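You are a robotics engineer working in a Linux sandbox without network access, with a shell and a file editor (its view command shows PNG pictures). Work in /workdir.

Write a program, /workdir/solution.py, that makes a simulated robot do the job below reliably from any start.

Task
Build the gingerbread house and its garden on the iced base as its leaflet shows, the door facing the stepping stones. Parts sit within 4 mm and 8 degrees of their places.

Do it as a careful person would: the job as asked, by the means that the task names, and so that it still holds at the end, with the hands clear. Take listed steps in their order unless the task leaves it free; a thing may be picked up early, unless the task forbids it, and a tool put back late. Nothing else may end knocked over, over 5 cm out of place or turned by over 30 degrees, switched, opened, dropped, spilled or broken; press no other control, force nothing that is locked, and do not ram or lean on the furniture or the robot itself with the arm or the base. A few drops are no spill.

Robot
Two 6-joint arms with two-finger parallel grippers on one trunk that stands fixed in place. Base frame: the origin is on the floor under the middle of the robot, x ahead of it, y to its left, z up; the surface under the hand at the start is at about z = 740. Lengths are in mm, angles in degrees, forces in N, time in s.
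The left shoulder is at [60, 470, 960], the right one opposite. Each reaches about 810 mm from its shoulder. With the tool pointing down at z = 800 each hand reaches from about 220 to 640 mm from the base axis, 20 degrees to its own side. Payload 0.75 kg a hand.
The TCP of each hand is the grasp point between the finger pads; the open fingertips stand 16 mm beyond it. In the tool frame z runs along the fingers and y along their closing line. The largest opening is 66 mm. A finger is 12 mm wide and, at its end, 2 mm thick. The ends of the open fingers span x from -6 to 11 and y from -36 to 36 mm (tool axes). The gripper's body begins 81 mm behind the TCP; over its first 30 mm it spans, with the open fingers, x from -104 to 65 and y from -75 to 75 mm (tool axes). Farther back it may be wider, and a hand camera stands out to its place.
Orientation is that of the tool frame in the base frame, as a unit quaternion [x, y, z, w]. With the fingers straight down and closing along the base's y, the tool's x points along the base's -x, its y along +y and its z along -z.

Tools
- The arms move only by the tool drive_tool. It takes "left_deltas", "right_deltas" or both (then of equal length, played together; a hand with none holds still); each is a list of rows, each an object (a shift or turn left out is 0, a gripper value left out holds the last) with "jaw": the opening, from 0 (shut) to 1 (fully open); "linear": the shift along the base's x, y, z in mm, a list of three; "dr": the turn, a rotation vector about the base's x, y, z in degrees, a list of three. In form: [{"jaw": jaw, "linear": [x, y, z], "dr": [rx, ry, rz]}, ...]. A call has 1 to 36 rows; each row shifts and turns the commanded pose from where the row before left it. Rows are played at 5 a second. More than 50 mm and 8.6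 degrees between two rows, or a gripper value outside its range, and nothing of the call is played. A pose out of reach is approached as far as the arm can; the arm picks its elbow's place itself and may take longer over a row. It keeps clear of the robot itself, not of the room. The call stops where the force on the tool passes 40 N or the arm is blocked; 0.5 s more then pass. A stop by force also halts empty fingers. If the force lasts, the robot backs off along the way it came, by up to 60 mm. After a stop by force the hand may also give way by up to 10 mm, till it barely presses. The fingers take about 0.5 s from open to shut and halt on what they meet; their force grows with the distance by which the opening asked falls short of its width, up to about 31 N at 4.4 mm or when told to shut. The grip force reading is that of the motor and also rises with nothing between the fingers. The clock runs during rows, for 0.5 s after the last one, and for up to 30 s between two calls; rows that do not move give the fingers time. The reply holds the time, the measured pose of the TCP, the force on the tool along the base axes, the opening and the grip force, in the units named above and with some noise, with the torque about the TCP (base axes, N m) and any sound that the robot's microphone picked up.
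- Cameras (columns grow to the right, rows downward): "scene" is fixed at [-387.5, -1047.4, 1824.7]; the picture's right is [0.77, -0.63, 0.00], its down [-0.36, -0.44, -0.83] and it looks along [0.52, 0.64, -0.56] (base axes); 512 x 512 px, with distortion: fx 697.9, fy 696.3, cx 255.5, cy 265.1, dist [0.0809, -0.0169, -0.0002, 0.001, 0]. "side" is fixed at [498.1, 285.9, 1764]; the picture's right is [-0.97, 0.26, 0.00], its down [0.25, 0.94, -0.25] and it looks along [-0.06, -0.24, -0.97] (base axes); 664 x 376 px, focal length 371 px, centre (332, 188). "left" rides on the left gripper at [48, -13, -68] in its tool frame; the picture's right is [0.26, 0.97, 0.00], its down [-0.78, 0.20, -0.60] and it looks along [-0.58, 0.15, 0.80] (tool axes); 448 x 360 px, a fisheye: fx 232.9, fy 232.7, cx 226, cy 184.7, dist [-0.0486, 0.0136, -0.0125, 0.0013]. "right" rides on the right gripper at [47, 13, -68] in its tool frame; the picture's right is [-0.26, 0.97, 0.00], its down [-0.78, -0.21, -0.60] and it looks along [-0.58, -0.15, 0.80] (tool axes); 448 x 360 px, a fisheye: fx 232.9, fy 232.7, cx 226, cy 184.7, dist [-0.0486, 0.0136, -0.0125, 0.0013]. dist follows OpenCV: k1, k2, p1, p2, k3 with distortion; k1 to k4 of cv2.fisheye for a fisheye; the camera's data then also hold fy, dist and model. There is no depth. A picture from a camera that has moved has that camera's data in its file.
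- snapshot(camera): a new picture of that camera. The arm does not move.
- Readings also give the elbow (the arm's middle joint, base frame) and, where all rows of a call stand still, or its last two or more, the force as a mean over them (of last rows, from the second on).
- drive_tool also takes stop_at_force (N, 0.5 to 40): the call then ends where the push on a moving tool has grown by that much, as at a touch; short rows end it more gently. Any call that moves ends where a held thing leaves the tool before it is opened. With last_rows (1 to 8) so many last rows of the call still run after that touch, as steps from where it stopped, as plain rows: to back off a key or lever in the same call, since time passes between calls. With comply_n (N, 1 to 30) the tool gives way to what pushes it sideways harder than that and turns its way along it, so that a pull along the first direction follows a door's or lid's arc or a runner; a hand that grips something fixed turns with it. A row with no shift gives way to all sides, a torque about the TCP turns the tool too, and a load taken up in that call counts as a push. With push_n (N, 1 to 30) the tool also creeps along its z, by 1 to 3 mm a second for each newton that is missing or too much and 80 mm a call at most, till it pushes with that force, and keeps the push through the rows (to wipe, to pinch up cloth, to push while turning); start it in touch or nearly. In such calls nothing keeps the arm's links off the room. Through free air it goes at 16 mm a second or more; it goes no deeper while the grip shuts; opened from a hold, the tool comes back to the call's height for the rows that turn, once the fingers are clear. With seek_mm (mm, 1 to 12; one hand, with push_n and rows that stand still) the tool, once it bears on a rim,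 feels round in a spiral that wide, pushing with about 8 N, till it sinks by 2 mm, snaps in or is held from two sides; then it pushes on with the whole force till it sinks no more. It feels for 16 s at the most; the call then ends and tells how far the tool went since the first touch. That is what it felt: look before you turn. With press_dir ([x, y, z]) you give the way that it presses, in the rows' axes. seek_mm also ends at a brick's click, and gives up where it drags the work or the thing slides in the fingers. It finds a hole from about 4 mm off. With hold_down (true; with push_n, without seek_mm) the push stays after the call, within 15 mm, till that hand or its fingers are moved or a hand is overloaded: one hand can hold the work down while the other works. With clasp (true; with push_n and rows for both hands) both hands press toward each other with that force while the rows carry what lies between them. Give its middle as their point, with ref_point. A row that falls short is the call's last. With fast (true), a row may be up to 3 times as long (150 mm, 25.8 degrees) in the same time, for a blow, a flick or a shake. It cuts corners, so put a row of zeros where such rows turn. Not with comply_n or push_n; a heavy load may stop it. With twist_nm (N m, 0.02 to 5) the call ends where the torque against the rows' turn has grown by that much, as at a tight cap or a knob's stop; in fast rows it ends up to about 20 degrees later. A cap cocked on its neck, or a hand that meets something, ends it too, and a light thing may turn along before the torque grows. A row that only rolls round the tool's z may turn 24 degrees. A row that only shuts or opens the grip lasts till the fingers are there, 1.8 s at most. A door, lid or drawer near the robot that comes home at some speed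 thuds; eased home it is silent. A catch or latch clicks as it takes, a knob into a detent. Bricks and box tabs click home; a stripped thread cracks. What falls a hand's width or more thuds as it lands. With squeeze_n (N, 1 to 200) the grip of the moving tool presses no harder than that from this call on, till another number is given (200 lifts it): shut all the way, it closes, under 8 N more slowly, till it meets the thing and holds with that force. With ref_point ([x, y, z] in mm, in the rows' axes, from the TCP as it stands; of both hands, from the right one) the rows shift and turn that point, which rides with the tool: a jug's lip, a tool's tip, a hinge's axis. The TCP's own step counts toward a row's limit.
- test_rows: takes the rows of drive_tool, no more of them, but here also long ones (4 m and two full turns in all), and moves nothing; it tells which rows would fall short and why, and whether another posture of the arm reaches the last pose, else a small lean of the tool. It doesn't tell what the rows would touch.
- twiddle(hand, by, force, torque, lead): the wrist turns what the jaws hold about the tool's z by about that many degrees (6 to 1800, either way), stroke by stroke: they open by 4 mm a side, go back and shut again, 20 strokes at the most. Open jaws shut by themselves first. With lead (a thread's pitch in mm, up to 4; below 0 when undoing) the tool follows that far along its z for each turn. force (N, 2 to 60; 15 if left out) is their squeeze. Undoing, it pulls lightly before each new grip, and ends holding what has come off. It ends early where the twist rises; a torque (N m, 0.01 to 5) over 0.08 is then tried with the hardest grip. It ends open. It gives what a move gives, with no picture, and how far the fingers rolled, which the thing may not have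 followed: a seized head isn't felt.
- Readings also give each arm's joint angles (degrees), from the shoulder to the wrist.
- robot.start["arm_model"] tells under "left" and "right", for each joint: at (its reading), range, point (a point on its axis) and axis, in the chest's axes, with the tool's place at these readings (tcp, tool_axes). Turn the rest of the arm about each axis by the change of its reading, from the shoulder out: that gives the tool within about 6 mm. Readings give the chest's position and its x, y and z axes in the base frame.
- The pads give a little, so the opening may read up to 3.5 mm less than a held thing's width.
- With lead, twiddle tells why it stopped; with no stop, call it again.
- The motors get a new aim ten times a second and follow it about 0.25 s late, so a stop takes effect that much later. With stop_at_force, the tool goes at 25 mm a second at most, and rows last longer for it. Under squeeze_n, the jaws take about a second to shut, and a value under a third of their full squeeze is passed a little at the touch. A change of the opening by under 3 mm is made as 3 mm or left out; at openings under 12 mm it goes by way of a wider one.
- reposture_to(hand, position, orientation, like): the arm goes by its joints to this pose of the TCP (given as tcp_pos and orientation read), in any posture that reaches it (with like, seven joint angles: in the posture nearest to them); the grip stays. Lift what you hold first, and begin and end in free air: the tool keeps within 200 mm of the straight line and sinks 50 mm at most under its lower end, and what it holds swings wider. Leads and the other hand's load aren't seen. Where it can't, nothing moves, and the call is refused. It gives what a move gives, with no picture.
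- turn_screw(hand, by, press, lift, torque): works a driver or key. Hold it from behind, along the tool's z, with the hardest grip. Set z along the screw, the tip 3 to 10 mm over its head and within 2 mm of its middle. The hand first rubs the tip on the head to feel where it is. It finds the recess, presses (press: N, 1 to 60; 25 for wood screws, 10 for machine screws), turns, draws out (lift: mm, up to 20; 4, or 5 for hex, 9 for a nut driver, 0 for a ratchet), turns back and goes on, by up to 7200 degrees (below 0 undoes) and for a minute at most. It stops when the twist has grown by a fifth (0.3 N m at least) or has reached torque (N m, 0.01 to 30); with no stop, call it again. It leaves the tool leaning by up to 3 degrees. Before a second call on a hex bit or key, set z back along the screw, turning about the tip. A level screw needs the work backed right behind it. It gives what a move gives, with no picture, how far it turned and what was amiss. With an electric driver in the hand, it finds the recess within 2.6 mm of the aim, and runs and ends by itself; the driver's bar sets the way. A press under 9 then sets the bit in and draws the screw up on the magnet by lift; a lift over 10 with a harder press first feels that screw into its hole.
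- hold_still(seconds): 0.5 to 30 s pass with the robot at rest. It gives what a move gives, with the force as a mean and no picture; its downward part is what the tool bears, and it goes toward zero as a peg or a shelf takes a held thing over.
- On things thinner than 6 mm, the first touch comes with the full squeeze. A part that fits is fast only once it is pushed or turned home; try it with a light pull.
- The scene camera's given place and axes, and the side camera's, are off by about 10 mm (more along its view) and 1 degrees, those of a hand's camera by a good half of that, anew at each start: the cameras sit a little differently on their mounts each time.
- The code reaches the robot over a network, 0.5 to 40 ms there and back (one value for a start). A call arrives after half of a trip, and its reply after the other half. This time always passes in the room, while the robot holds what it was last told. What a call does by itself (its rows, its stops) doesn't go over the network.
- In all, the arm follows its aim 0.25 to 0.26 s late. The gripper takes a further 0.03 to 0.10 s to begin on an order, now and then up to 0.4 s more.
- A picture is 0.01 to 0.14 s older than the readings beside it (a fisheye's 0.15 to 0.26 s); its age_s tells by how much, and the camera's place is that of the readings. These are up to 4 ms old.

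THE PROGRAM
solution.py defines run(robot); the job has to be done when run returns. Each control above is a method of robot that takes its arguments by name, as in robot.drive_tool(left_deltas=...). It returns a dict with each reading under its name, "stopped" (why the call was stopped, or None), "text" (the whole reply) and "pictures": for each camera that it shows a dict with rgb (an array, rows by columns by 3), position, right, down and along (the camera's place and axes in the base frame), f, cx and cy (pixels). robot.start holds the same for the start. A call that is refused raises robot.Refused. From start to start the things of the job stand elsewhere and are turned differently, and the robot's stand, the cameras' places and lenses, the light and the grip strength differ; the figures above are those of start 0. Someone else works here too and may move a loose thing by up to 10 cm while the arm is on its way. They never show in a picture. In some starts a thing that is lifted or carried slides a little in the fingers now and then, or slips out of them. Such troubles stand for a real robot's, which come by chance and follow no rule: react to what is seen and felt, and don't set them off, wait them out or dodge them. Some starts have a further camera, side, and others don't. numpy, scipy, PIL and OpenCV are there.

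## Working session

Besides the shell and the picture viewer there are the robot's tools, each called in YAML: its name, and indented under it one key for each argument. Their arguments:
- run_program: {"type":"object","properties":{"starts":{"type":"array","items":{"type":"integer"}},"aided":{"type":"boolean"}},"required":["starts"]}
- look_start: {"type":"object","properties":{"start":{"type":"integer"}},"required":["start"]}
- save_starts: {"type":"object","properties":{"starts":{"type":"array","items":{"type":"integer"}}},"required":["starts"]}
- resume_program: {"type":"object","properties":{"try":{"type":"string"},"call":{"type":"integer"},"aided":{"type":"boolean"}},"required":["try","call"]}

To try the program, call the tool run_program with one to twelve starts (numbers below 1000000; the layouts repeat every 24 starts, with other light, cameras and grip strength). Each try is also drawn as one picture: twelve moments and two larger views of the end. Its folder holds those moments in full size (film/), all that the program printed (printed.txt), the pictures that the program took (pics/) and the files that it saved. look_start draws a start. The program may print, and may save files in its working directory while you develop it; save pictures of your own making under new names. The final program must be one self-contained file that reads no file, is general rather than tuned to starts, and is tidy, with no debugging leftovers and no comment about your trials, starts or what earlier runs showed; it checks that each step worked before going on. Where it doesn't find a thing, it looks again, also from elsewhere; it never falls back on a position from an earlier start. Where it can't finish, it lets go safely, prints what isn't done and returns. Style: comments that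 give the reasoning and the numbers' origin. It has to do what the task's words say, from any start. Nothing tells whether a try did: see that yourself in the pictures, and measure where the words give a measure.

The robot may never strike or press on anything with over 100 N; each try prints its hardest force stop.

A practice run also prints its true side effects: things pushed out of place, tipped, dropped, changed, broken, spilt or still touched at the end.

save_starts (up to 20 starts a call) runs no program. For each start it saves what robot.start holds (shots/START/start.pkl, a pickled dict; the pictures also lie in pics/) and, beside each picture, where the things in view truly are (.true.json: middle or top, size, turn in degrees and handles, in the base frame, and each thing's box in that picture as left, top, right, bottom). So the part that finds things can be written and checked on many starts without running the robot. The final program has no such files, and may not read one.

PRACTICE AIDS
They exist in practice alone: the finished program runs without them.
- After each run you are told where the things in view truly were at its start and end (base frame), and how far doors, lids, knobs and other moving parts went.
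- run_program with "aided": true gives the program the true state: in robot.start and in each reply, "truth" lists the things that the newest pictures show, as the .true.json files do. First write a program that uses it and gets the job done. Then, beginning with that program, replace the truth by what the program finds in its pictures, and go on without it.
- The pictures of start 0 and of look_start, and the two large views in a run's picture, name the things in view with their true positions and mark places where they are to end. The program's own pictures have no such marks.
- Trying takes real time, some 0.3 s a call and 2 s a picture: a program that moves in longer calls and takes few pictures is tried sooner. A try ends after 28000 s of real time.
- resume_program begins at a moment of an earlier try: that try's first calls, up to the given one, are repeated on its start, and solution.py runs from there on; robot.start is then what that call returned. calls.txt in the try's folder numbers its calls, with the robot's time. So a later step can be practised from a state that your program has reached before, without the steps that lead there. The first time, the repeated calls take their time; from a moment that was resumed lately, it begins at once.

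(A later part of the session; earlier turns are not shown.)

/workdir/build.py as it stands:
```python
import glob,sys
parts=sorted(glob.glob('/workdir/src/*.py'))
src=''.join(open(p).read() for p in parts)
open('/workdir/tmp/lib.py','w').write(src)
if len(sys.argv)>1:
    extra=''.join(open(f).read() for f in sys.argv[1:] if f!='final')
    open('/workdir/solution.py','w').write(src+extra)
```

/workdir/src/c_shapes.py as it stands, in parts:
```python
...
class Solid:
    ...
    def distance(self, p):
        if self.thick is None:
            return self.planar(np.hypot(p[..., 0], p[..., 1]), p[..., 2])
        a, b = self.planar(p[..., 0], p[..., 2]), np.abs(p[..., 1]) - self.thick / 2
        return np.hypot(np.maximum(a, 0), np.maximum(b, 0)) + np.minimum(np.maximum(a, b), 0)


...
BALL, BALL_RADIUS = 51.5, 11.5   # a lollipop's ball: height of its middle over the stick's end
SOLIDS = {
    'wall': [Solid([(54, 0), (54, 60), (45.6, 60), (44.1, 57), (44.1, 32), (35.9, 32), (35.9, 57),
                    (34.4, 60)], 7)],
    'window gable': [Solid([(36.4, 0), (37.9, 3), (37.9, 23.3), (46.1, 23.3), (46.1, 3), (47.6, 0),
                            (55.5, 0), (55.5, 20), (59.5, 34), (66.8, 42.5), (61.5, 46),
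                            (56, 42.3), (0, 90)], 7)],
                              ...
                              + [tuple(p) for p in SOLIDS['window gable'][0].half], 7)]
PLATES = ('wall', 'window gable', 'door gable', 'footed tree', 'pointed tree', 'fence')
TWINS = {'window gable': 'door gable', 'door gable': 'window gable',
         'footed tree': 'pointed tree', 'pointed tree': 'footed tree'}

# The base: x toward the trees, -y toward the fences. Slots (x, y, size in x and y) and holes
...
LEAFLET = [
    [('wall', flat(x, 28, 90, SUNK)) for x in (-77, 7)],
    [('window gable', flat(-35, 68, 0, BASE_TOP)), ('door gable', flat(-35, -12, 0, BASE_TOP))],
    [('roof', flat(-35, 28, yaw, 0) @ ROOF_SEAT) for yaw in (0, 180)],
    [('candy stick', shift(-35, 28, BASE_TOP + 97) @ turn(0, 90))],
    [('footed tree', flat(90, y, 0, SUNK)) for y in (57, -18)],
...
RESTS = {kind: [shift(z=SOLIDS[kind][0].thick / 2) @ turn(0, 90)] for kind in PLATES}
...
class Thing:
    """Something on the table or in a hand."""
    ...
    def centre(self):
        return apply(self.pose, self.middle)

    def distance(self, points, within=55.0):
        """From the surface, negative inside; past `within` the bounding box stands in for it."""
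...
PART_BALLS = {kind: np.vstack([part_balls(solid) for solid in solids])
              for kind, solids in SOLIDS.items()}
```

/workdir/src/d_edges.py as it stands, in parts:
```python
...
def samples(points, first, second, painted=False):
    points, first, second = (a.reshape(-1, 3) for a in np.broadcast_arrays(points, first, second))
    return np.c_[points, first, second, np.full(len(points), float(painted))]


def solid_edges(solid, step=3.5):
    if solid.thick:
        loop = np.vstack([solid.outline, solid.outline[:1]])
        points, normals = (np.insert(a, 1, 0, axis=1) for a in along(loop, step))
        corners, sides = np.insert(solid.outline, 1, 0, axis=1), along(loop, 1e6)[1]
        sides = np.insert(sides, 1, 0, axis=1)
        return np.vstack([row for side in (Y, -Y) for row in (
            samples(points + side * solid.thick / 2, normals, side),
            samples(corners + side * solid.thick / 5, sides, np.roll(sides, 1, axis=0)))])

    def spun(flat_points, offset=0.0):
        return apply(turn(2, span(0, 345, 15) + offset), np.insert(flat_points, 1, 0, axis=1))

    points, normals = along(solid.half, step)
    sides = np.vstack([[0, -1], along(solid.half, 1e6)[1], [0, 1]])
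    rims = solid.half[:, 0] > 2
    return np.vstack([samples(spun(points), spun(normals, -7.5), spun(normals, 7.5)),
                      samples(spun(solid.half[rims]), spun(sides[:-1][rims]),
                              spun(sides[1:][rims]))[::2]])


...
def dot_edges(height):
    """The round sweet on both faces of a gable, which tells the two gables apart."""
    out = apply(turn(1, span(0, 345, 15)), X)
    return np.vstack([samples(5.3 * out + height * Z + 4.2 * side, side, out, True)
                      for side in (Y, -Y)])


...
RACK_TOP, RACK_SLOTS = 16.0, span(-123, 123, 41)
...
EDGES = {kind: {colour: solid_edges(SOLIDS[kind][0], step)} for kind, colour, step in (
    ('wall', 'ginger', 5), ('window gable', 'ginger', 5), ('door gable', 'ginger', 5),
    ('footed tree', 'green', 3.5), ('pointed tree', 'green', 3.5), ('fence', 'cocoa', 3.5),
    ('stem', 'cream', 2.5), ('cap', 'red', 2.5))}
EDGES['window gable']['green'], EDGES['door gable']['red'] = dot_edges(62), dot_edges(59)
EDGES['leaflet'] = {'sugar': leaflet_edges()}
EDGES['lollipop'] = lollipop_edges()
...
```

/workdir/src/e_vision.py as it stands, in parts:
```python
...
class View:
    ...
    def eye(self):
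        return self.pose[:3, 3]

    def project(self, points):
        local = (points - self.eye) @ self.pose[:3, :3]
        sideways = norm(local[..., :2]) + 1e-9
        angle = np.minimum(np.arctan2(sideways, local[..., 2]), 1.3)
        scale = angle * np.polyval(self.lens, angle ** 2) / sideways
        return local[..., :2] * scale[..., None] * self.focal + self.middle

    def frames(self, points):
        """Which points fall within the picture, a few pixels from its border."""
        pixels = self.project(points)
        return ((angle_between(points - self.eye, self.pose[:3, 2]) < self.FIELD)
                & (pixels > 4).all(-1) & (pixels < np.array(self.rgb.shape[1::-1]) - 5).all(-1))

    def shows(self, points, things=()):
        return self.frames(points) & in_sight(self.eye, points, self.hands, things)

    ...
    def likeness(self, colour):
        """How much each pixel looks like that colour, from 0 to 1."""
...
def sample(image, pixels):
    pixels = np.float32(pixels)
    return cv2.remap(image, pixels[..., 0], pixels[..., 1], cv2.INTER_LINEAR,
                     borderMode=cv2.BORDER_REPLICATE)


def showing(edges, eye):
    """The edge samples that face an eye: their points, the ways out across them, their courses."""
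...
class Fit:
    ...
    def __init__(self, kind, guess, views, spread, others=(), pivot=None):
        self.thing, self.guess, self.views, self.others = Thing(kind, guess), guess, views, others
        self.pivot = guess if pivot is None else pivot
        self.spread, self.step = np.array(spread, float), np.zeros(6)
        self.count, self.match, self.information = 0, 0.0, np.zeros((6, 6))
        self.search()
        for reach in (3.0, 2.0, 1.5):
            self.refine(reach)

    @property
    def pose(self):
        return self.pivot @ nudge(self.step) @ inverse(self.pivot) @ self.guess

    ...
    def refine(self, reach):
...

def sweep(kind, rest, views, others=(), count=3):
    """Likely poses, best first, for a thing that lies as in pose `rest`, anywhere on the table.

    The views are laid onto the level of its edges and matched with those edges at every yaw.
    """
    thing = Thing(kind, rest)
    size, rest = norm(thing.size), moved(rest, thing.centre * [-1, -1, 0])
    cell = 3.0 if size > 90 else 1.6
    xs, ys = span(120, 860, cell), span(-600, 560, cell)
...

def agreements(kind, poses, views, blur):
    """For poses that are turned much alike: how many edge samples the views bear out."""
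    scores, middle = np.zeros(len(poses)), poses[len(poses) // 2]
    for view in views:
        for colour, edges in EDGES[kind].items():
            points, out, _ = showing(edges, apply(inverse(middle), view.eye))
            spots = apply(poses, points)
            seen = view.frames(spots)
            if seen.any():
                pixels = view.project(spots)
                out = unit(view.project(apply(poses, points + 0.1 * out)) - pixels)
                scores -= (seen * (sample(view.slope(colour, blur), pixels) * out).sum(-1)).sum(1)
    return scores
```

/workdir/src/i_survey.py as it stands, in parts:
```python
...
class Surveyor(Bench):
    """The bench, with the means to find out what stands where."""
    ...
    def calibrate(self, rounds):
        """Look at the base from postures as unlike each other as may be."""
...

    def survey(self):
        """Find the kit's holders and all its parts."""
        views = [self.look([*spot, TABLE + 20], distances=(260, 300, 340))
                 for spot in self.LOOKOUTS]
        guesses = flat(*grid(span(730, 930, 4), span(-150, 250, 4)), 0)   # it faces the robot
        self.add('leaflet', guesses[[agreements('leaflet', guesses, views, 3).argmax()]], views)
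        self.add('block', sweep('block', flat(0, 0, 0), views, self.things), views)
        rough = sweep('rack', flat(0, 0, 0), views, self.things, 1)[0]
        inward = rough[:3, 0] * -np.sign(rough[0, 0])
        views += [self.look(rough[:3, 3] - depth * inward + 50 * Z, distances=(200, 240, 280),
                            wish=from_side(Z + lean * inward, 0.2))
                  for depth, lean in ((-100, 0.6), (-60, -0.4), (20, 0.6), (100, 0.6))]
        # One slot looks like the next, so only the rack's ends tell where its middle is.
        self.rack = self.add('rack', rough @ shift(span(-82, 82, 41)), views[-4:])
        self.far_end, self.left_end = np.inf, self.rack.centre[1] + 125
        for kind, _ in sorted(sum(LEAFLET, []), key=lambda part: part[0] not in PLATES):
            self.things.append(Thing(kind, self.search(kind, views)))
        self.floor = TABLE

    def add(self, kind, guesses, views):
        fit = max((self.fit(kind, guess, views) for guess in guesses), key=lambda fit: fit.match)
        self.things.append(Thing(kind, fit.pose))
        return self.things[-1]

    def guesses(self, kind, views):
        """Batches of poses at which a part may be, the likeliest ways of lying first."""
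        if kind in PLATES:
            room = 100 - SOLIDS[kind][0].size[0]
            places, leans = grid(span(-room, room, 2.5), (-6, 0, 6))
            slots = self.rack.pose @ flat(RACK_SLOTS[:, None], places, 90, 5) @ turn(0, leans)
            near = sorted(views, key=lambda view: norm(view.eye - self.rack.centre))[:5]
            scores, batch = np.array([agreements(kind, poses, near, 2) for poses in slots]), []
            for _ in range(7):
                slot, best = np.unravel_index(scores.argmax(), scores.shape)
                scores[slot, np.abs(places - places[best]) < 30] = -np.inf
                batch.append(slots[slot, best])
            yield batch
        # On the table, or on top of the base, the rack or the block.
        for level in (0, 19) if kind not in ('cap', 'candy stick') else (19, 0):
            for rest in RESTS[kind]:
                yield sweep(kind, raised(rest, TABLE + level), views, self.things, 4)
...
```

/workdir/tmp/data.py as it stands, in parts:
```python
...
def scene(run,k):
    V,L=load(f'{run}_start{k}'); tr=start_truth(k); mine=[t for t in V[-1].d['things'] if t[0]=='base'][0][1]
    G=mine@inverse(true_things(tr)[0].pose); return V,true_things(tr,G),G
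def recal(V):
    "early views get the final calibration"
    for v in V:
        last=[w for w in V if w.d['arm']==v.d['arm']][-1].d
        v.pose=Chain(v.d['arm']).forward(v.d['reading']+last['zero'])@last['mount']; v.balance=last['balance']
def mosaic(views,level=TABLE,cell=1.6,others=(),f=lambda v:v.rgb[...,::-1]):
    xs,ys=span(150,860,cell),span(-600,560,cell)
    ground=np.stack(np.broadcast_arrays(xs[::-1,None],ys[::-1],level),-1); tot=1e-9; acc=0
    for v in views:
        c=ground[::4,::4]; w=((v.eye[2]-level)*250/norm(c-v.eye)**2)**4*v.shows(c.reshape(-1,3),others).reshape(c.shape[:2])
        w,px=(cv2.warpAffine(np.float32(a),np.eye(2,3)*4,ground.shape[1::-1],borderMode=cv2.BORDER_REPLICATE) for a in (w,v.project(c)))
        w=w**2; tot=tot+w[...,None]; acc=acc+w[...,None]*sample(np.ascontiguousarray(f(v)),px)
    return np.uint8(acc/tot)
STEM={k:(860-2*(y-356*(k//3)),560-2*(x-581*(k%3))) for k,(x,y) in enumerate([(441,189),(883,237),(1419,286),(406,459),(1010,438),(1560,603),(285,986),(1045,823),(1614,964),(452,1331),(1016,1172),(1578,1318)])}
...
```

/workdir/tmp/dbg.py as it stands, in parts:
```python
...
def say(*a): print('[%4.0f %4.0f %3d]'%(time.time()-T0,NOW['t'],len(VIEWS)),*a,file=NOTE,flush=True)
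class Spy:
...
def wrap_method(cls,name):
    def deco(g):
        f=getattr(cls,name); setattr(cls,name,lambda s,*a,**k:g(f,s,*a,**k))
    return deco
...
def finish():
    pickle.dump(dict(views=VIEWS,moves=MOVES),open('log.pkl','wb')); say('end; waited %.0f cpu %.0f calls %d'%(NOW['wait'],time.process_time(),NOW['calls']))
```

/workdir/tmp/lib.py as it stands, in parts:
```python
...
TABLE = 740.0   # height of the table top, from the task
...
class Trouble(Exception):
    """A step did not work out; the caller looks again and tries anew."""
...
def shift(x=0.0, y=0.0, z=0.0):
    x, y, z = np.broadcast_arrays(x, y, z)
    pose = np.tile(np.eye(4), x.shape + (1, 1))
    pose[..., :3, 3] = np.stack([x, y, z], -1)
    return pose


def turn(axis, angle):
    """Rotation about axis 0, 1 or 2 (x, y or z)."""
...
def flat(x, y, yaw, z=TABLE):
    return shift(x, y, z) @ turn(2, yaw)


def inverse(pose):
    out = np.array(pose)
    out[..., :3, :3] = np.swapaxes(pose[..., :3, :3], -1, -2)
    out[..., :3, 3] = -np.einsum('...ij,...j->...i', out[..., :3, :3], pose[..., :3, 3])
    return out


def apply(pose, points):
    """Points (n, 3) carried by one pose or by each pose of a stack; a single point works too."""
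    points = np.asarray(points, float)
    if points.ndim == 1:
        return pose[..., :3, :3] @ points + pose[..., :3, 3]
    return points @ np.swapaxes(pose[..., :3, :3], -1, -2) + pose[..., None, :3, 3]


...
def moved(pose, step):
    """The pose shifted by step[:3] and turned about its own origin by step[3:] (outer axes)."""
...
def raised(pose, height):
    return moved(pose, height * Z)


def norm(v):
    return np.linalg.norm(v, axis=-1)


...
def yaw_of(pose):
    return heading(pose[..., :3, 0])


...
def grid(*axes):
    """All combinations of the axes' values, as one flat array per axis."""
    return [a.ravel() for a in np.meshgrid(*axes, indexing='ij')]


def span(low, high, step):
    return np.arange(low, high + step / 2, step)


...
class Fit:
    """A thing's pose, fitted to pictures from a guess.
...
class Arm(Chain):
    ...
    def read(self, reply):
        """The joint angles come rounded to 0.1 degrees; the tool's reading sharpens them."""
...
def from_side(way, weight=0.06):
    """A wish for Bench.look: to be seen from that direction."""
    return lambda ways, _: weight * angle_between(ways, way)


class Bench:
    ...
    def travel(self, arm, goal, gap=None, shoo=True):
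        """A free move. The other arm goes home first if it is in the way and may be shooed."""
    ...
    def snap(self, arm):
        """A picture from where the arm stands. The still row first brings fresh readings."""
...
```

```bash
cd /workdir; cat > tmp/ed.py <<'EOF'
def sub(p,a,b,n=1):
    p='/workdir/src/'+p; s=open(p).read(); assert a in s,(p,a); open(p,'w').write(s.replace(a,b) if n==0 else s.replace(a,b,n))
def between(p,a,b,new):
    "replace from the start of a up to the start of b (b=None: to the end)"
    p='/workdir/src/'+p; s=open(p).read(); i=s.index(a); j=len(s) if b is None else s.index(b,i+1); open(p,'w').write(s[:i]+new+s[j:])
EOF
cd tmp; python3 - <<'EOF'
from ed import *
sub('c_shapes.py',"""TWINS = {'window gable': 'door gable', 'door gable': 'window gable',
         'footed tree': 'pointed tree', 'pointed tree': 'footed tree'}
""","")
sub('d_edges.py',"('window gable', 'ginger', 5), ('door gable', 'ginger', 5),\n   ","('window gable', 'ginger', 5),\n   ")
sub('d_edges.py',"""EDGES['window gable']['green'], EDGES['door gable']['red'] = dot_edges(62), dot_edges(59)
""","""EDGES['door gable'] = {'ginger': np.array([edge for edge in EDGES['window gable']['ginger']
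                                           if norm(edge[:3]) > 14]), 'red': dot_edges(59)}
EDGES['window gable']['green'] = dot_edges(62)
""")
sub('e_vision.py',"""    'wood':""","""    'table': [(10, 0, 0, -1.4), (0, 10, 0, -2.3)],
    'wood':""")
between('e_vision.py','def sweep(','def agreements(','''def mosaic(views, colours, ground, others=()):
    """The likeness to each colour at a level grid of points, from the views that show it best."""
    coarse = ground[::4, ::4]
    total, maps = 1e-12, np.zeros((len(colours), *ground.shape[:2]), np.float32)
    for view in views:
        # Near and steep views show the most, and smear upright things the least.
        weight = ((view.eye[2] - coarse[..., 2]) * 250 / norm(coarse - view.eye) ** 2) ** 8
        weight *= view.shows(coarse.reshape(-1, 3), others).reshape(weight.shape)
        weight, pixels = (cv2.warpAffine(np.float32(a), np.eye(2, 3) * 4, ground.shape[1::-1],
                                         borderMode=cv2.BORDER_REPLICATE)
                          for a in (weight, view.project(coarse)))
        total = total + weight
        maps += weight * [sample(view.likeness(colour), pixels) for colour in colours]
    return maps / total


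def sweep(kind, rest, views, others=(), count=3, allowed=None):
    """Likely poses, best first, for a thing that lies as in pose `rest`, anywhere on the table.

    The views are laid onto the level of its edges and matched with those edges at every yaw.
    `allowed` tells for a grid of points where the thing's middle may be.
    """
    thing = Thing(kind, rest)
    size, rest = norm(thing.size), moved(rest, thing.centre * [-1, -1, 0])
    cell = 3.0 if size > 90 else 2.0 if size > 60 else 1.6
    marks = {}
    for colour, edges in EDGES[kind].items():
        points, out, _ = showing(edges, apply(inverse(rest), rest[:3, 3] + [30, 20, 3000]))
        if len(points):
            marks[colour] = apply(rest, points), out @ rest[:3, :3].T
    level = np.median(np.vstack([points for points, _ in marks.values()])[:, 2])
    ground = np.stack(np.broadcast_arrays(span(150, 850, cell), span(-560, 540, cell)[:, None],
                                          level), -1)
    maps = [cv2.GaussianBlur(image, (0, 0), 0.8) for image in mosaic(views, marks, ground, others)]
    half = int(size / cell) + 4
    best, best_yaw = np.zeros(ground.shape[:2], np.float32), np.zeros(ground.shape[:2])
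    is_round = SOLIDS[kind][0].thick is None and abs(rest[2, 2]) > 0.99
    for yaw in [0] if is_round else np.linspace(0, 360, int(2.6 * size / cell), endpoint=False):
        score = 0.0
        for image, (points, out) in zip(maps, marks.values()):
            stencil = np.zeros((2 * half + 1,) * 2, np.float32)
            for side in (1, -1):
                spots = np.int32(np.round(apply(turn(2, yaw), points / cell - side * out))) + half
                np.add.at(stencil, (spots[:, 1], spots[:, 0]), side / len(spots) / len(marks))
            score = score + cv2.filter2D(image, -1, stencil)
        best_yaw[score > best], best = yaw, np.maximum(best, score)
    if allowed:
        best *= allowed(ground)
    poses = []
    while len(poses) < count and best.max() > 0.04:
        row, column = np.unravel_index(best.argmax(), best.shape)
        poses.append(flat(*ground[row, column, :2], best_yaw[row, column], 0) @ rest)
        cv2.circle(best, (int(column), int(row)), int(min(size / 2, 30) / cell) + 2, 0, -1)
    return poses


''')
between('i_survey.py','    def survey(self):',None,'''    def survey(self):
        """Find the kit's holders and all its parts."""
        views = self.overview()
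        guesses = flat(*grid(span(730, 930, 4), span(-150, 250, 4)), 0)   # it faces the robot
        self.add('leaflet', guesses[[agreements('leaflet', guesses, views, 3).argmax()]], views)
        rough = sweep('rack', flat(0, 0, 0), views, self.things, 1)[0]
        inward = rough[:3, 0] * -np.sign(rough[0, 0])
        views += [self.look(rough[:3, 3] - depth * inward + 50 * Z, distances=(200, 240, 280),
                            wish=from_side(Z + lean * inward, 0.2))
                  for depth, lean in ((-100, 0.6), (-60, -0.4), (20, 0.6), (100, 0.6))]
        # One slot looks like the next, so only the rack's ends tell where its middle is.
        self.rack = self.add('rack', rough @ shift(span(-82, 82, 41)), views[-4:])
        self.far_end, self.left_end = np.inf, self.rack.centre[1] + 125
        self.add('block', sweep('block', flat(0, 0, 0), views, self.things, 3,
                                self.resting_on(False, views, 35)), views)
        missing = [kind for kind, _ in sum(LEAFLET, [])]
        for fit in self.racked(PLATES, views):
            if fit.thing.kind in missing and self.vacant(fit.thing):
                missing.remove(fit.thing.kind)
                self.things.append(fit.thing)
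        for kind in sorted(missing, key=lambda kind: kind == 'stem'):   # the faintest comes last
            self.things.append(Thing(kind, self.search(kind, views)))
        self.floor = TABLE

    def overview(self):
        return [self.look([*spot, TABLE + 20], distances=(260, 300, 340)) for spot in self.LOOKOUTS]

    def add(self, kind, guesses, views):
        fits = [self.fit(kind, guess, views) for guess in guesses]
        if not fits or max(fit.match for fit in fits) < 0.25:
            raise Trouble(f'the {kind} was not found')
        self.things.append(max(fits, key=lambda fit: fit.match).thing)
        return self.things[-1]

    def resting_on(self, holder, views, margin=4.0):
        """Tells where something can lie: on the bare table, or else on a holder's bare top."""
        def allowed(ground):
            low, high = (ground * [1, 1, 0] + (TABLE + height) * Z for height in (3, 24))
            if holder:
                taken = [t.distance(high, margin) < margin for t in self.things if t.kind in RESTS]
                return ~np.any(taken, axis=0) & np.any(
                    [t.distance(low, 0.1) <= 0 for t in self.things if t.kind in HOLDERS], axis=0)
            table = cv2.blur(mosaic(views, ['table'], low, self.things)[0], (45, 45)) > 0.25
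            return (table & (ground[..., 1] < self.left_end)
                    & np.all([t.distance(low, margin) >= margin for t in self.things], axis=0))
        return allowed

    def racked(self, kinds, views):
        """Fits of plates that stand in the rack's slots, best first."""
        views, fits = sorted(views, key=lambda view: norm(view.eye - self.rack.centre))[:5], []
        for kind, slot in itertools.product(kinds, RACK_SLOTS):
            room = 100 - SOLIDS[kind][0].size[0]
            places, leans = grid(span(-room, room, 2.5), (-6, 0, 6))
            poses = self.rack.pose @ flat(slot, places, 90, 5) @ turn(0, leans)
            scores = agreements(kind, poses, views, 2)
            while scores.max() > 12:
                best = scores.argmax()
                scores[np.abs(places - places[best]) < (105 - room) * 1.2] = 0
                fits.append(self.fit(kind, poses[best], views))
        return sorted((fit for fit in fits if fit.match > 0.35), key=lambda fit: -fit.match)

    def lying(self, kind, views):
        """Batches of poses at which a part may lie, the likeliest ways of lying first."""
        for holder in (True, False) if kind in ('cap', 'candy stick') else (False, True):
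            level, allowed = TABLE + 19 * holder, self.resting_on(holder, views)
            for rest in RESTS[kind]:
                yield sweep(kind, raised(rest, level), views, self.things, 4, allowed)
            if kind == 'lollipop':   # over an edge or leaning in the block's hole: go by its ball
                for height, lean in [(BALL_RADIUS, 75)] + [(30, 25)] * holder:
                    for ball in sweep(kind, shift(z=level + height), views, self.things, 1,
                                      allowed):
                        yield ball @ turn(2, span(0, 340, 20)) @ turn(0, lean)

    def search(self, kind, views):
        """The pose of a part of this kind that is not among the known things."""
        def nearest(spot):
            return [view for view in sorted(views, key=lambda view: norm(view.eye - spot))
                    if view.frames(spot[None])[0]][:3]

        batches = ([self.fit(kind, guess, nearest(Thing(kind, guess).centre)) for guess in batch]
                   for batch in self.lying(kind, views))
        for fits in itertools.chain([self.racked([kind], views)] if kind in PLATES else [], batches):
            fits = [fit for fit in fits if fit.match > 0.3 and self.vacant(fit.thing)]
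            for fit in sorted(fits, key=lambda fit: -fit.match)[:2]:
                fit = self.confirm(fit)
                if fit:
                    return fit.pose
        raise Trouble(f'a {kind} was not found')

    def vacant(self, part):
        """Whether a part can be there without passing through a known one."""
        points = apply(part.pose, PART_BALLS[part.kind][:, :3])
        return all((thing.distance(points) < 2.0).mean() < 0.2 for thing in self.things
                   if thing.kind not in HOLDERS)

    def confirm(self, fit):
        """Bear a fit out by a close look."""
        try:
            view = self.look(fit.thing.centre)
        except Trouble:
            return None
        fit = self.fit(fit.thing.kind, fit.pose, [view] + fit.views[:1])
        return fit if fit.match > 0.5 else None
''')
sub('e_vision.py',"""            self.refine(reach)
""","""            self.refine(reach)
        self.thing.pose = self.pose
""")
sub('c_shapes.py',"""'pointed tree', 'fence')
""","""'pointed tree', 'fence')
HOLDERS = ('base', 'rack', 'block')
""")
EOF
python3 ../build.py; cat > d5.py <<'EOF'
from data import *
import sys
class Off(Surveyor):
    def __init__(s,V,base):
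        s.V=V; s.things=[base]; s.base=base; s.rack=None; s.arms=[]; s.n=0
    def look(s,spot,**k):
        s.n+=1
        if s.n<=10: return s.V[-11+s.n]
        W=[v for v in sorted(s.V,key=lambda v:norm(v.eye-spot)) if v.shows(np.array([spot]))[0]]
        if not W: raise Trouble
        return W[0]
    def confirm(s,fit):
        r=Surveyor.confirm(s,fit)
        if not r: print('[no %s %.0f,%.0f %.2f]'%(fit.thing.kind[:4],*fit.pose[:2,3],fit.match),end='')
        else: print('%s %.0f'%(fit.thing.kind[:4],100*r.match),end='|')
        return r
    def search(s,kind,views):
        try: return Surveyor.search(s,kind,views)
        except Trouble: print('MISSING',kind,end=' | '); return shift(0,0,0)
for k in map(int,sys.argv[1:]):
    V,T,G=scene('020',k); recal(V); t0=time.time(); b=Off(V,T[0]); print(k,end=': '); b.survey()
    for th in b.things:
        c=th.centre; d=norm(c[:2]-STEM[k]) if th.kind=='stem' else min([norm((t.centre-c)) for t in T if t.kind==th.kind],default=0)
        if d>10: print(' OFF',th.kind,round(d),end='')
    w=sorted([t for t in T if t.kind=='wall'],key=lambda t:t.pose[0,3])[0]
    print('  block',b.things[3].pose[:2,3].round(),(b.rack.centre-w.centre)[:2].round(),round(time.time()-t0))
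EOF
python3 d5.py 0 1 2 3 4 5 > o1.txt & python3 d5.py 6 7 8 9 10 11 > o2.txt; wait; cat o1.txt o2.txt
```

```text
0: roof 94|roof 93|cand 91|loll 80|loll 55|cap 90|MISSING fence | stem 56| OFF pointed tree 43 OFF footed tree 41 OFF lollipop 452 OFF fence 855 OFF stem 303  block [ 400. -180.] [-1. -1.] 61
1: roof 86|roof 88|cand 69|loll 79|loll 88|cap 100|[no fenc 781,339 0.73][no fenc 831,452 0.62]MISSING fence | stem 54| OFF fence 865  block [ 493. -182.] [1. 1.] 50
2: roof 88|roof 81|cand 94|loll 93|loll 84|cap 88|[no stem 424,231 0.60][no stem 456,232 0.60][no stem 406,222 0.41][no stem 369,221 0.41]MISSING stem |  OFF stem 292  block [ 442. -241.] [-3. -1.] 50
3: roof 92|roof 90|cand 90|loll 96|loll 87|cap 88|fenc 63|[no stem 387,391 0.44]stem 81| OFF pointed tree 44 OFF footed tree 41 OFF fence 242 OFF stem 168  block [ 449. -221.] [-2. -0.] 54
4: roof 85|roof 84|cand 90|loll 98|loll 92|cap 89|stem 75|  block [ 354. -216.] [-1. -1.] 45
5: roof 76|roof 84|cand 95|MISSING footed tree | loll 97|loll 83|cap 88|MISSING fence | stem 75| OFF pointed tree 40 OFF footed tree 927 OFF fence 882  block [ 450. -178.] [ 1. -1.] 63
6: roof 87|[no roof 587,-135 0.35]MISSING roof | cand 91|loll 80|loll 75|[no cap 434,-309 0.38]cap 69|[no fenc 482,174 0.36][no fenc 443,174 0.30][no fenc 556,411 0.47]MISSING fence | stem 67| OFF footed tree 48 OFF pointed tree 37 OFF fence 25 OFF roof 964 OFF fence 863  block [ 513. -235.] [3. 0.] 61
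7: roof 96|roof 94|cand 92|MISSING pointed tree | loll 95|loll 92|cap 88|stem 51| OFF footed tree 48 OFF fence 48 OFF pointed tree 921 OFF stem 347  block [ 491. -291.] [1. 1.] 45
8: roof 80|roof 86|cand 91|loll 90|loll 87|cap 88|stem 70| OFF fence 206 OFF stem 716  block [ 443. -336.] [ 3. -1.] 39
9: roof 93|roof 88|cand 75|[no foot 516,144 0.30]MISSING footed tree | loll 80|loll 73|cap 75|[no fenc 414,95 0.44][no fenc 444,94 0.42]fenc 55|[no stem 395,-221 0.32][no stem 388,-197 0.30][no stem 476,-390 0.41][no stem 489,-324 0.37]stem 54| OFF fence 12 OFF fence 15 OFF footed tree 909 OFF fence 253  block [ 379. -301.] [-1.  1.] 72
10: roof 71|roof 80|[no cand 435,-325 0.33][no cand 424,-296 0.33]MISSING candy stick | loll 80|loll 87|cap 80|stem 51| OFF footed tree 40 OFF pointed tree 40 OFF footed tree 13 OFF stem 200  block [ 846. -379.] [1. 1.] 58
11: roof 85|roof 82|cand 88|loll 87|loll 93|cap 73|[no stem 723,243 0.34][no stem 499,-256 0.33][no stem 499,-239 0.32]MISSING stem |  OFF fence 118 OFF stem 451  block [ 463. -233.] [-4.  0.] 51
```

```bash
cd /workdir/tmp; cat > d6.py <<'EOF'
from data import *
import sys
ims=[]
for k in range(12):
    V,T,G=scene('020',k); recal(V); V=V[-10:]; S=np.array([*STEM[k],760.])
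    P=sweep('stem',shift(z=TABLE),V,T,60); d=[norm(p[:2,3]-S[:2]) for p in P]; r=int(np.argmin(d))
    W=[v for v in sorted(V,key=lambda v:norm(v.eye-S)) if v.frames(S[None])[0]]
    out=[]
    for n in (1,2,3):
        f=Fit('stem',P[r],W[:n],[3,3,1,1.5,1.5,3],T,shift(*S)); out.append('%d %.2f'%(f.count,f.match))
    print(k,'rank',r,round(d[r]),out)
    if k in (0,2,8,11):
        g=np.stack(np.broadcast_arrays(span(150,850,1.6),span(-560,540,1.6)[:,None],760.),-1)
        m=mosaic_(V,['cream'],g,T)[0] if 0 else __import__('lib').mosaic(V,['cream'],g,T)[0]
        im=cv2.cvtColor(np.uint8(255*m),cv2.COLOR_GRAY2BGR)
        for p in P[:8]: cv2.circle(im,(int((p[0,3]-150)/1.6),int((p[1,3]+560)/1.6)),12,(0,0,255))
        cv2.circle(im,(int((S[0]-150)/1.6),int((S[1]+560)/1.6)),16,(0,255,0)); ims.append(im)
tile(ims,4)
EOF
python3 d6.py
```

```text
0 rank 47 129 ['64 0.32', '64 0.32', '127 0.35']
1 rank 30 9 ['55 0.66', '112 0.73', '175 0.66']
2 rank 40 5 ['54 0.82', '119 0.76', '119 0.76']
3 rank 40 73 ['0 0.00', '55 0.51', '103 0.35']
4 rank 5 8 ['52 0.73', '115 0.52', '115 0.52']
5 rank 4 14 ['0 0.00', '10 0.60', '79 0.77']
6 rank 10 7 ['47 0.64', '84 0.64', '149 0.45']
7 rank 31 62 ['49 0.19', '60 0.15', '102 0.30']
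8 rank 5 5 ['51 0.82', '114 0.71', '114 0.71']
9 rank 4 6 ['48 0.70', '48 0.70', '101 0.52']
10 rank 32 73 ['52 0.52', '97 0.35', '133 0.27']
11 rank 57 125 ['0 0.00', '54 0.31', '81 0.23']
```

View /workdir/tmp/a.png

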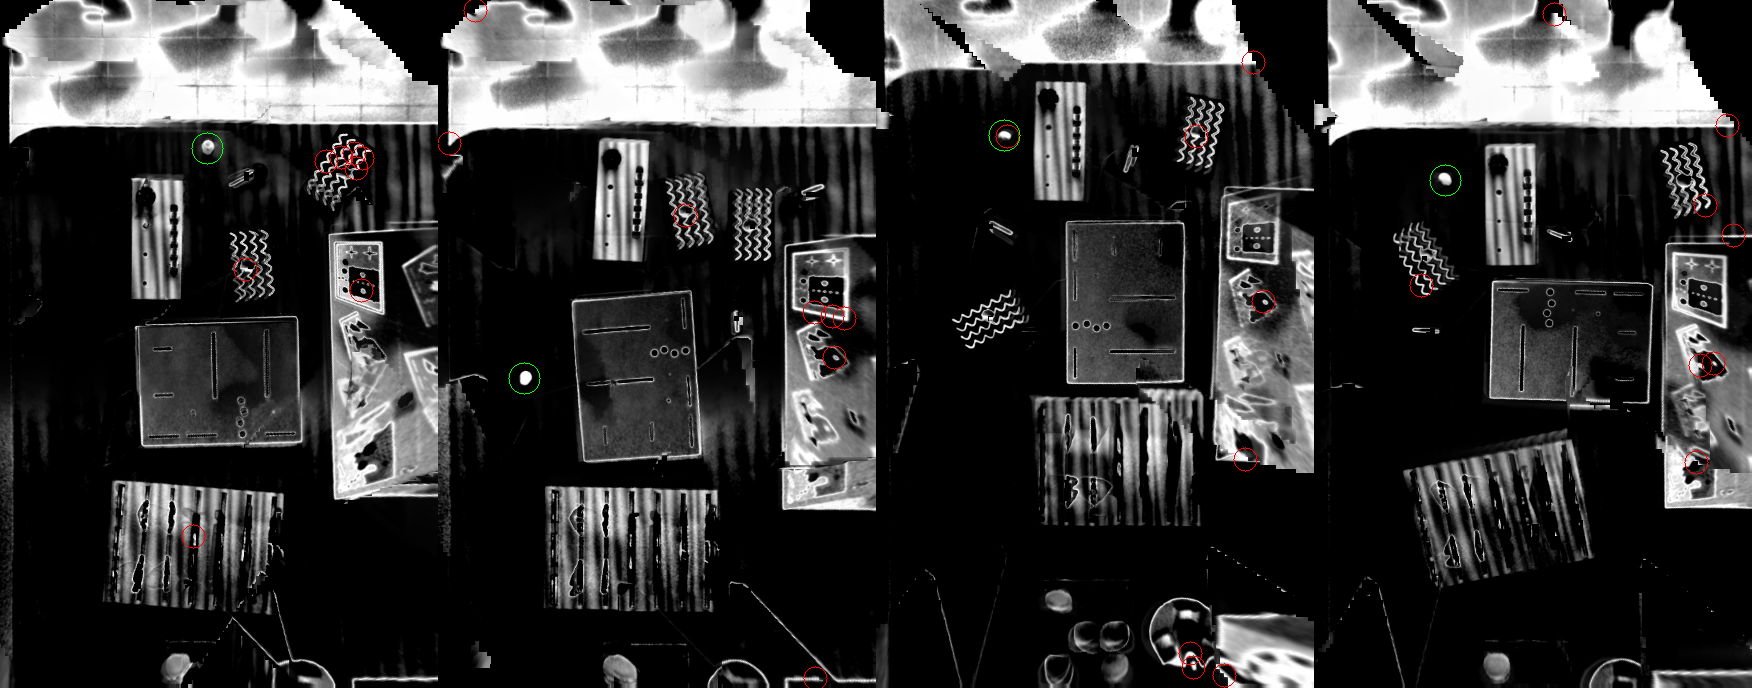

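```bash
cd /workdir/tmp; python3 - <<'EOF'
from ed import *
sub('e_vision.py',"""    marks = {}
    for colour, edges in EDGES[kind].items():
        points, out, _ = showing(edges, apply(inverse(rest), rest[:3, 3] + [30, 20, 3000]))
""","""    marks, is_round = {}, SOLIDS[kind][0].thick is None and abs(rest[2, 2]) > 0.99
    for colour, edges in EDGES[kind].items():
        if is_round:   # of its rims only the widest stands out from above
            edges = edges[norm(edges[:, :2]) > 0.8 * thing.size[0]]
        points, out, _ = showing(edges, apply(inverse(rest), rest[:3, 3] + [30, 20, 3000]))
""")
sub('e_vision.py',"""    is_round = SOLIDS[kind][0].thick is None and abs(rest[2, 2]) > 0.99
    for yaw""","""    for yaw""")
sub('e_vision.py',"""            for side in (1, -1):
                spots = np.int32(np.round(apply(turn(2, yaw), points / cell - side * out))) + half
                np.add.at(stencil, (spots[:, 1], spots[:, 0]), side / len(spots) / len(marks))
""","""            for cells, weight in ((-1, 1.0), (1, -0.5), (3, -0.5)):
                spots = np.int32(np.round(apply(turn(2, yaw), points / cell + cells * out))) + half
                np.add.at(stencil, (spots[:, 1], spots[:, 0]), weight / len(spots) / len(marks))
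""")
sub('e_vision.py',"half = int(size / cell) + 4","half = int(size / cell) + 6")
sub('e_vision.py',"""    'table': [(10, 0, 0, -1.4), (0, 10, 0, -2.3)],
""","")
sub('i_survey.py',"""            table = cv2.blur(mosaic(views, ['table'], low, self.things)[0], (45, 45)) > 0.25
            return (table & (ground[..., 1] < self.left_end)
                    & np.all([t.distance(low, margin) >= margin for t in self.things], axis=0))
""","""            return np.all([t.distance(low, margin) >= margin for t in self.things]
                          + [ground[..., 1] < self.left_end], axis=0)
""")
sub('i_survey.py',"def resting_on(self, holder, views, margin=4.0)","def resting_on(self, holder, margin=4.0)")
sub('i_survey.py',"self.resting_on(False, views, 35)","self.resting_on(False, 30)")
sub('i_survey.py',"self.resting_on(holder, views)","self.resting_on(holder)")
sub('i_survey.py',"""        return sorted((fit for fit in fits if fit.match > 0.35), key=lambda fit: -fit.match)""",
"""        # A third of the samples find some edge by chance; what counts is how many more do.
        return sorted((fit for fit in fits if fit.match > 0.35),
                      key=lambda fit: (0.35 - fit.match) * fit.count)""")
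EOF
python3 ../build.py; python3 d6.py; cat > e15.py <<'EOF'
def run(robot):
    b=Surveyor(Spy(robot))
    @wrap_method(Surveyor,'confirm')
    def _(f,s,fit):
        r=f(s,fit); say('confirm',fit.thing.kind,fit.thing.centre,round(fit.match,2),r and round(r.match,2)); return r
    @wrap_method(Surveyor,'search')
    def _(f,s,kind,views):
        try: return f(s,kind,views)
        except Trouble: say('MISSING',kind); return shift()
    try:
        for arm in sorted(b.arms,key=lambda a:-abs(a.pose[1,3])): b.travel(arm,arm.home,shoo=False)
        b.calibrate(4)
        say('calibrated'); b.survey(); say('surveyed')
        for t in b.things: say(t.kind,t.centre,round(yaw_of(t.pose)))
        b.snap(b.arms[0])
    except Exception: say(traceback.format_exc())
    finish()
EOF
python3 ../build.py /workdir/tmp/dbg.py /workdir/tmp/e15.py
```

```text
Traceback (most recent call last):
  File "/workdir/tmp/d6.py", line 6, in <module>
    P=sweep('stem',shift(z=TABLE),V,T,60); d=[norm(p[:2,3]-S[:2]) for p in P]; r=int(np.argmin(d))
  File "/workdir/tmp/lib.py", line 749, in sweep
    level = np.median(np.vstack([points for points, _ in marks.values()])[:, 2])
                      ~~~~~~~~~^^^^^^^^^^^^^^^^^^^^^^^^^^^^^^^^^^^^^^^^^^
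ValueError: need at least one array to concatenate
```

```bash
cd /workdir/tmp; python3 - <<'EOF'
from ed import *
sub('d_edges.py',"""                      samples(spun(solid.half[rims]), spun(sides[:-1][rims]),
                              spun(sides[1:][rims]))[::2]])""","""                      samples(*(spun(a[rims]) for a in (solid.half, sides[:-1], sides[1:])))])""")
EOF
python3 ../build.py; python3 d6.py
```

```text
0 rank 1 4 ['68 0.82', '135 0.63', '187 0.59']
1 rank 0 3 ['70 0.63', '136 0.62', '211 0.61']
2 rank 0 2 ['68 0.82', '147 0.72', '147 0.72']
3 rank 0 4 ['68 0.78', '144 0.59', '144 0.59']
4 rank 0 2 ['69 0.71', '149 0.49', '149 0.49']
5 rank 0 5 ['0 0.00', '9 0.67', '93 0.75']
6 rank 0 2 ['71 0.64', '116 0.59', '195 0.43']
7 rank 0 2 ['70 0.53', '137 0.66', '201 0.39']
8 rank 0 0 ['71 0.71', '144 0.64', '144 0.64']
9 rank 0 2 ['70 0.53', '70 0.53', '148 0.50']
10 rank 0 1 ['68 0.59', '149 0.43', '222 0.52']
11 rank 0 2 ['68 0.85', '143 0.59', '224 0.69']
```

```bash
cd /workdir/tmp; python3 - <<'EOF'
from ed import *
sub('i_survey.py',"if view.frames(spot[None])[0]][:3]","if view.shows(spot[None])[0]][:3]")
sub('i_survey.py',"return fit if fit.match > 0.5 else None","return fit if fit.match > 0.45 else None")
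EOF
python3 ../build.py /workdir/tmp/dbg.py /workdir/tmp/e15.py; timeout 500 python3 d5.py 0 5 6 > o1.txt & timeout 500 python3 d5.py 7 9 10 > o2.txt; wait; cat o1.txt o2.txt
```

```text
0: roof 93|roof 93|cand 75|loll 80|loll 100|cap 88|stem 82| OFF fence 41 OFF lollipop 572  block [ 400. -180.] [-1. -1.] 35
5: roof 83|roof 81|cand 91|loll 79|loll 91|cap 82|fenc 90|stem 79| OFF pointed tree 40 OFF footed tree 51 OFF fence 297  block [ 450. -178.] [ 1. -1.] 31
6: roof 94|MISSING roof | cand 67|foot 59|loll 69|loll 68|[no cap 433,-308 0.33]cap 71|stem 63| OFF fence 47 OFF pointed tree 13 OFF roof 964 OFF footed tree 94  block [ 513. -219.] [3. 0.] 48
7: roof 96|roof 94|cand 79|loll 86|loll 97|cap 93|[no stem 176,-85 0.41]stem 69| OFF fence 48  block [ 491. -291.] [1. 1.] 30
9: roof 93|roof 88|cand 60|MISSING footed tree | loll 75|loll 68|cap 70|[no fenc 414,95 0.44][no fenc 444,94 0.42]fenc 56|[no stem 179,-402 0.33][no stem 489,-324 0.35][no stem 148,-400 0.31][no stem 570,150 0.42][no stem 535,218 0.31]MISSING stem |  OFF fence 12 OFF footed tree 909 OFF fence 262 OFF stem 479  block [ 378. -306.] [-1.  1.] 57
10: roof 71|roof 80|cand 59|MISSING pointed tree | loll 76|loll 75|cap 82|stem 58| OFF footed tree 40 OFF pointed tree 865  block [ 409. -333.] [1. 1.] 37
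```

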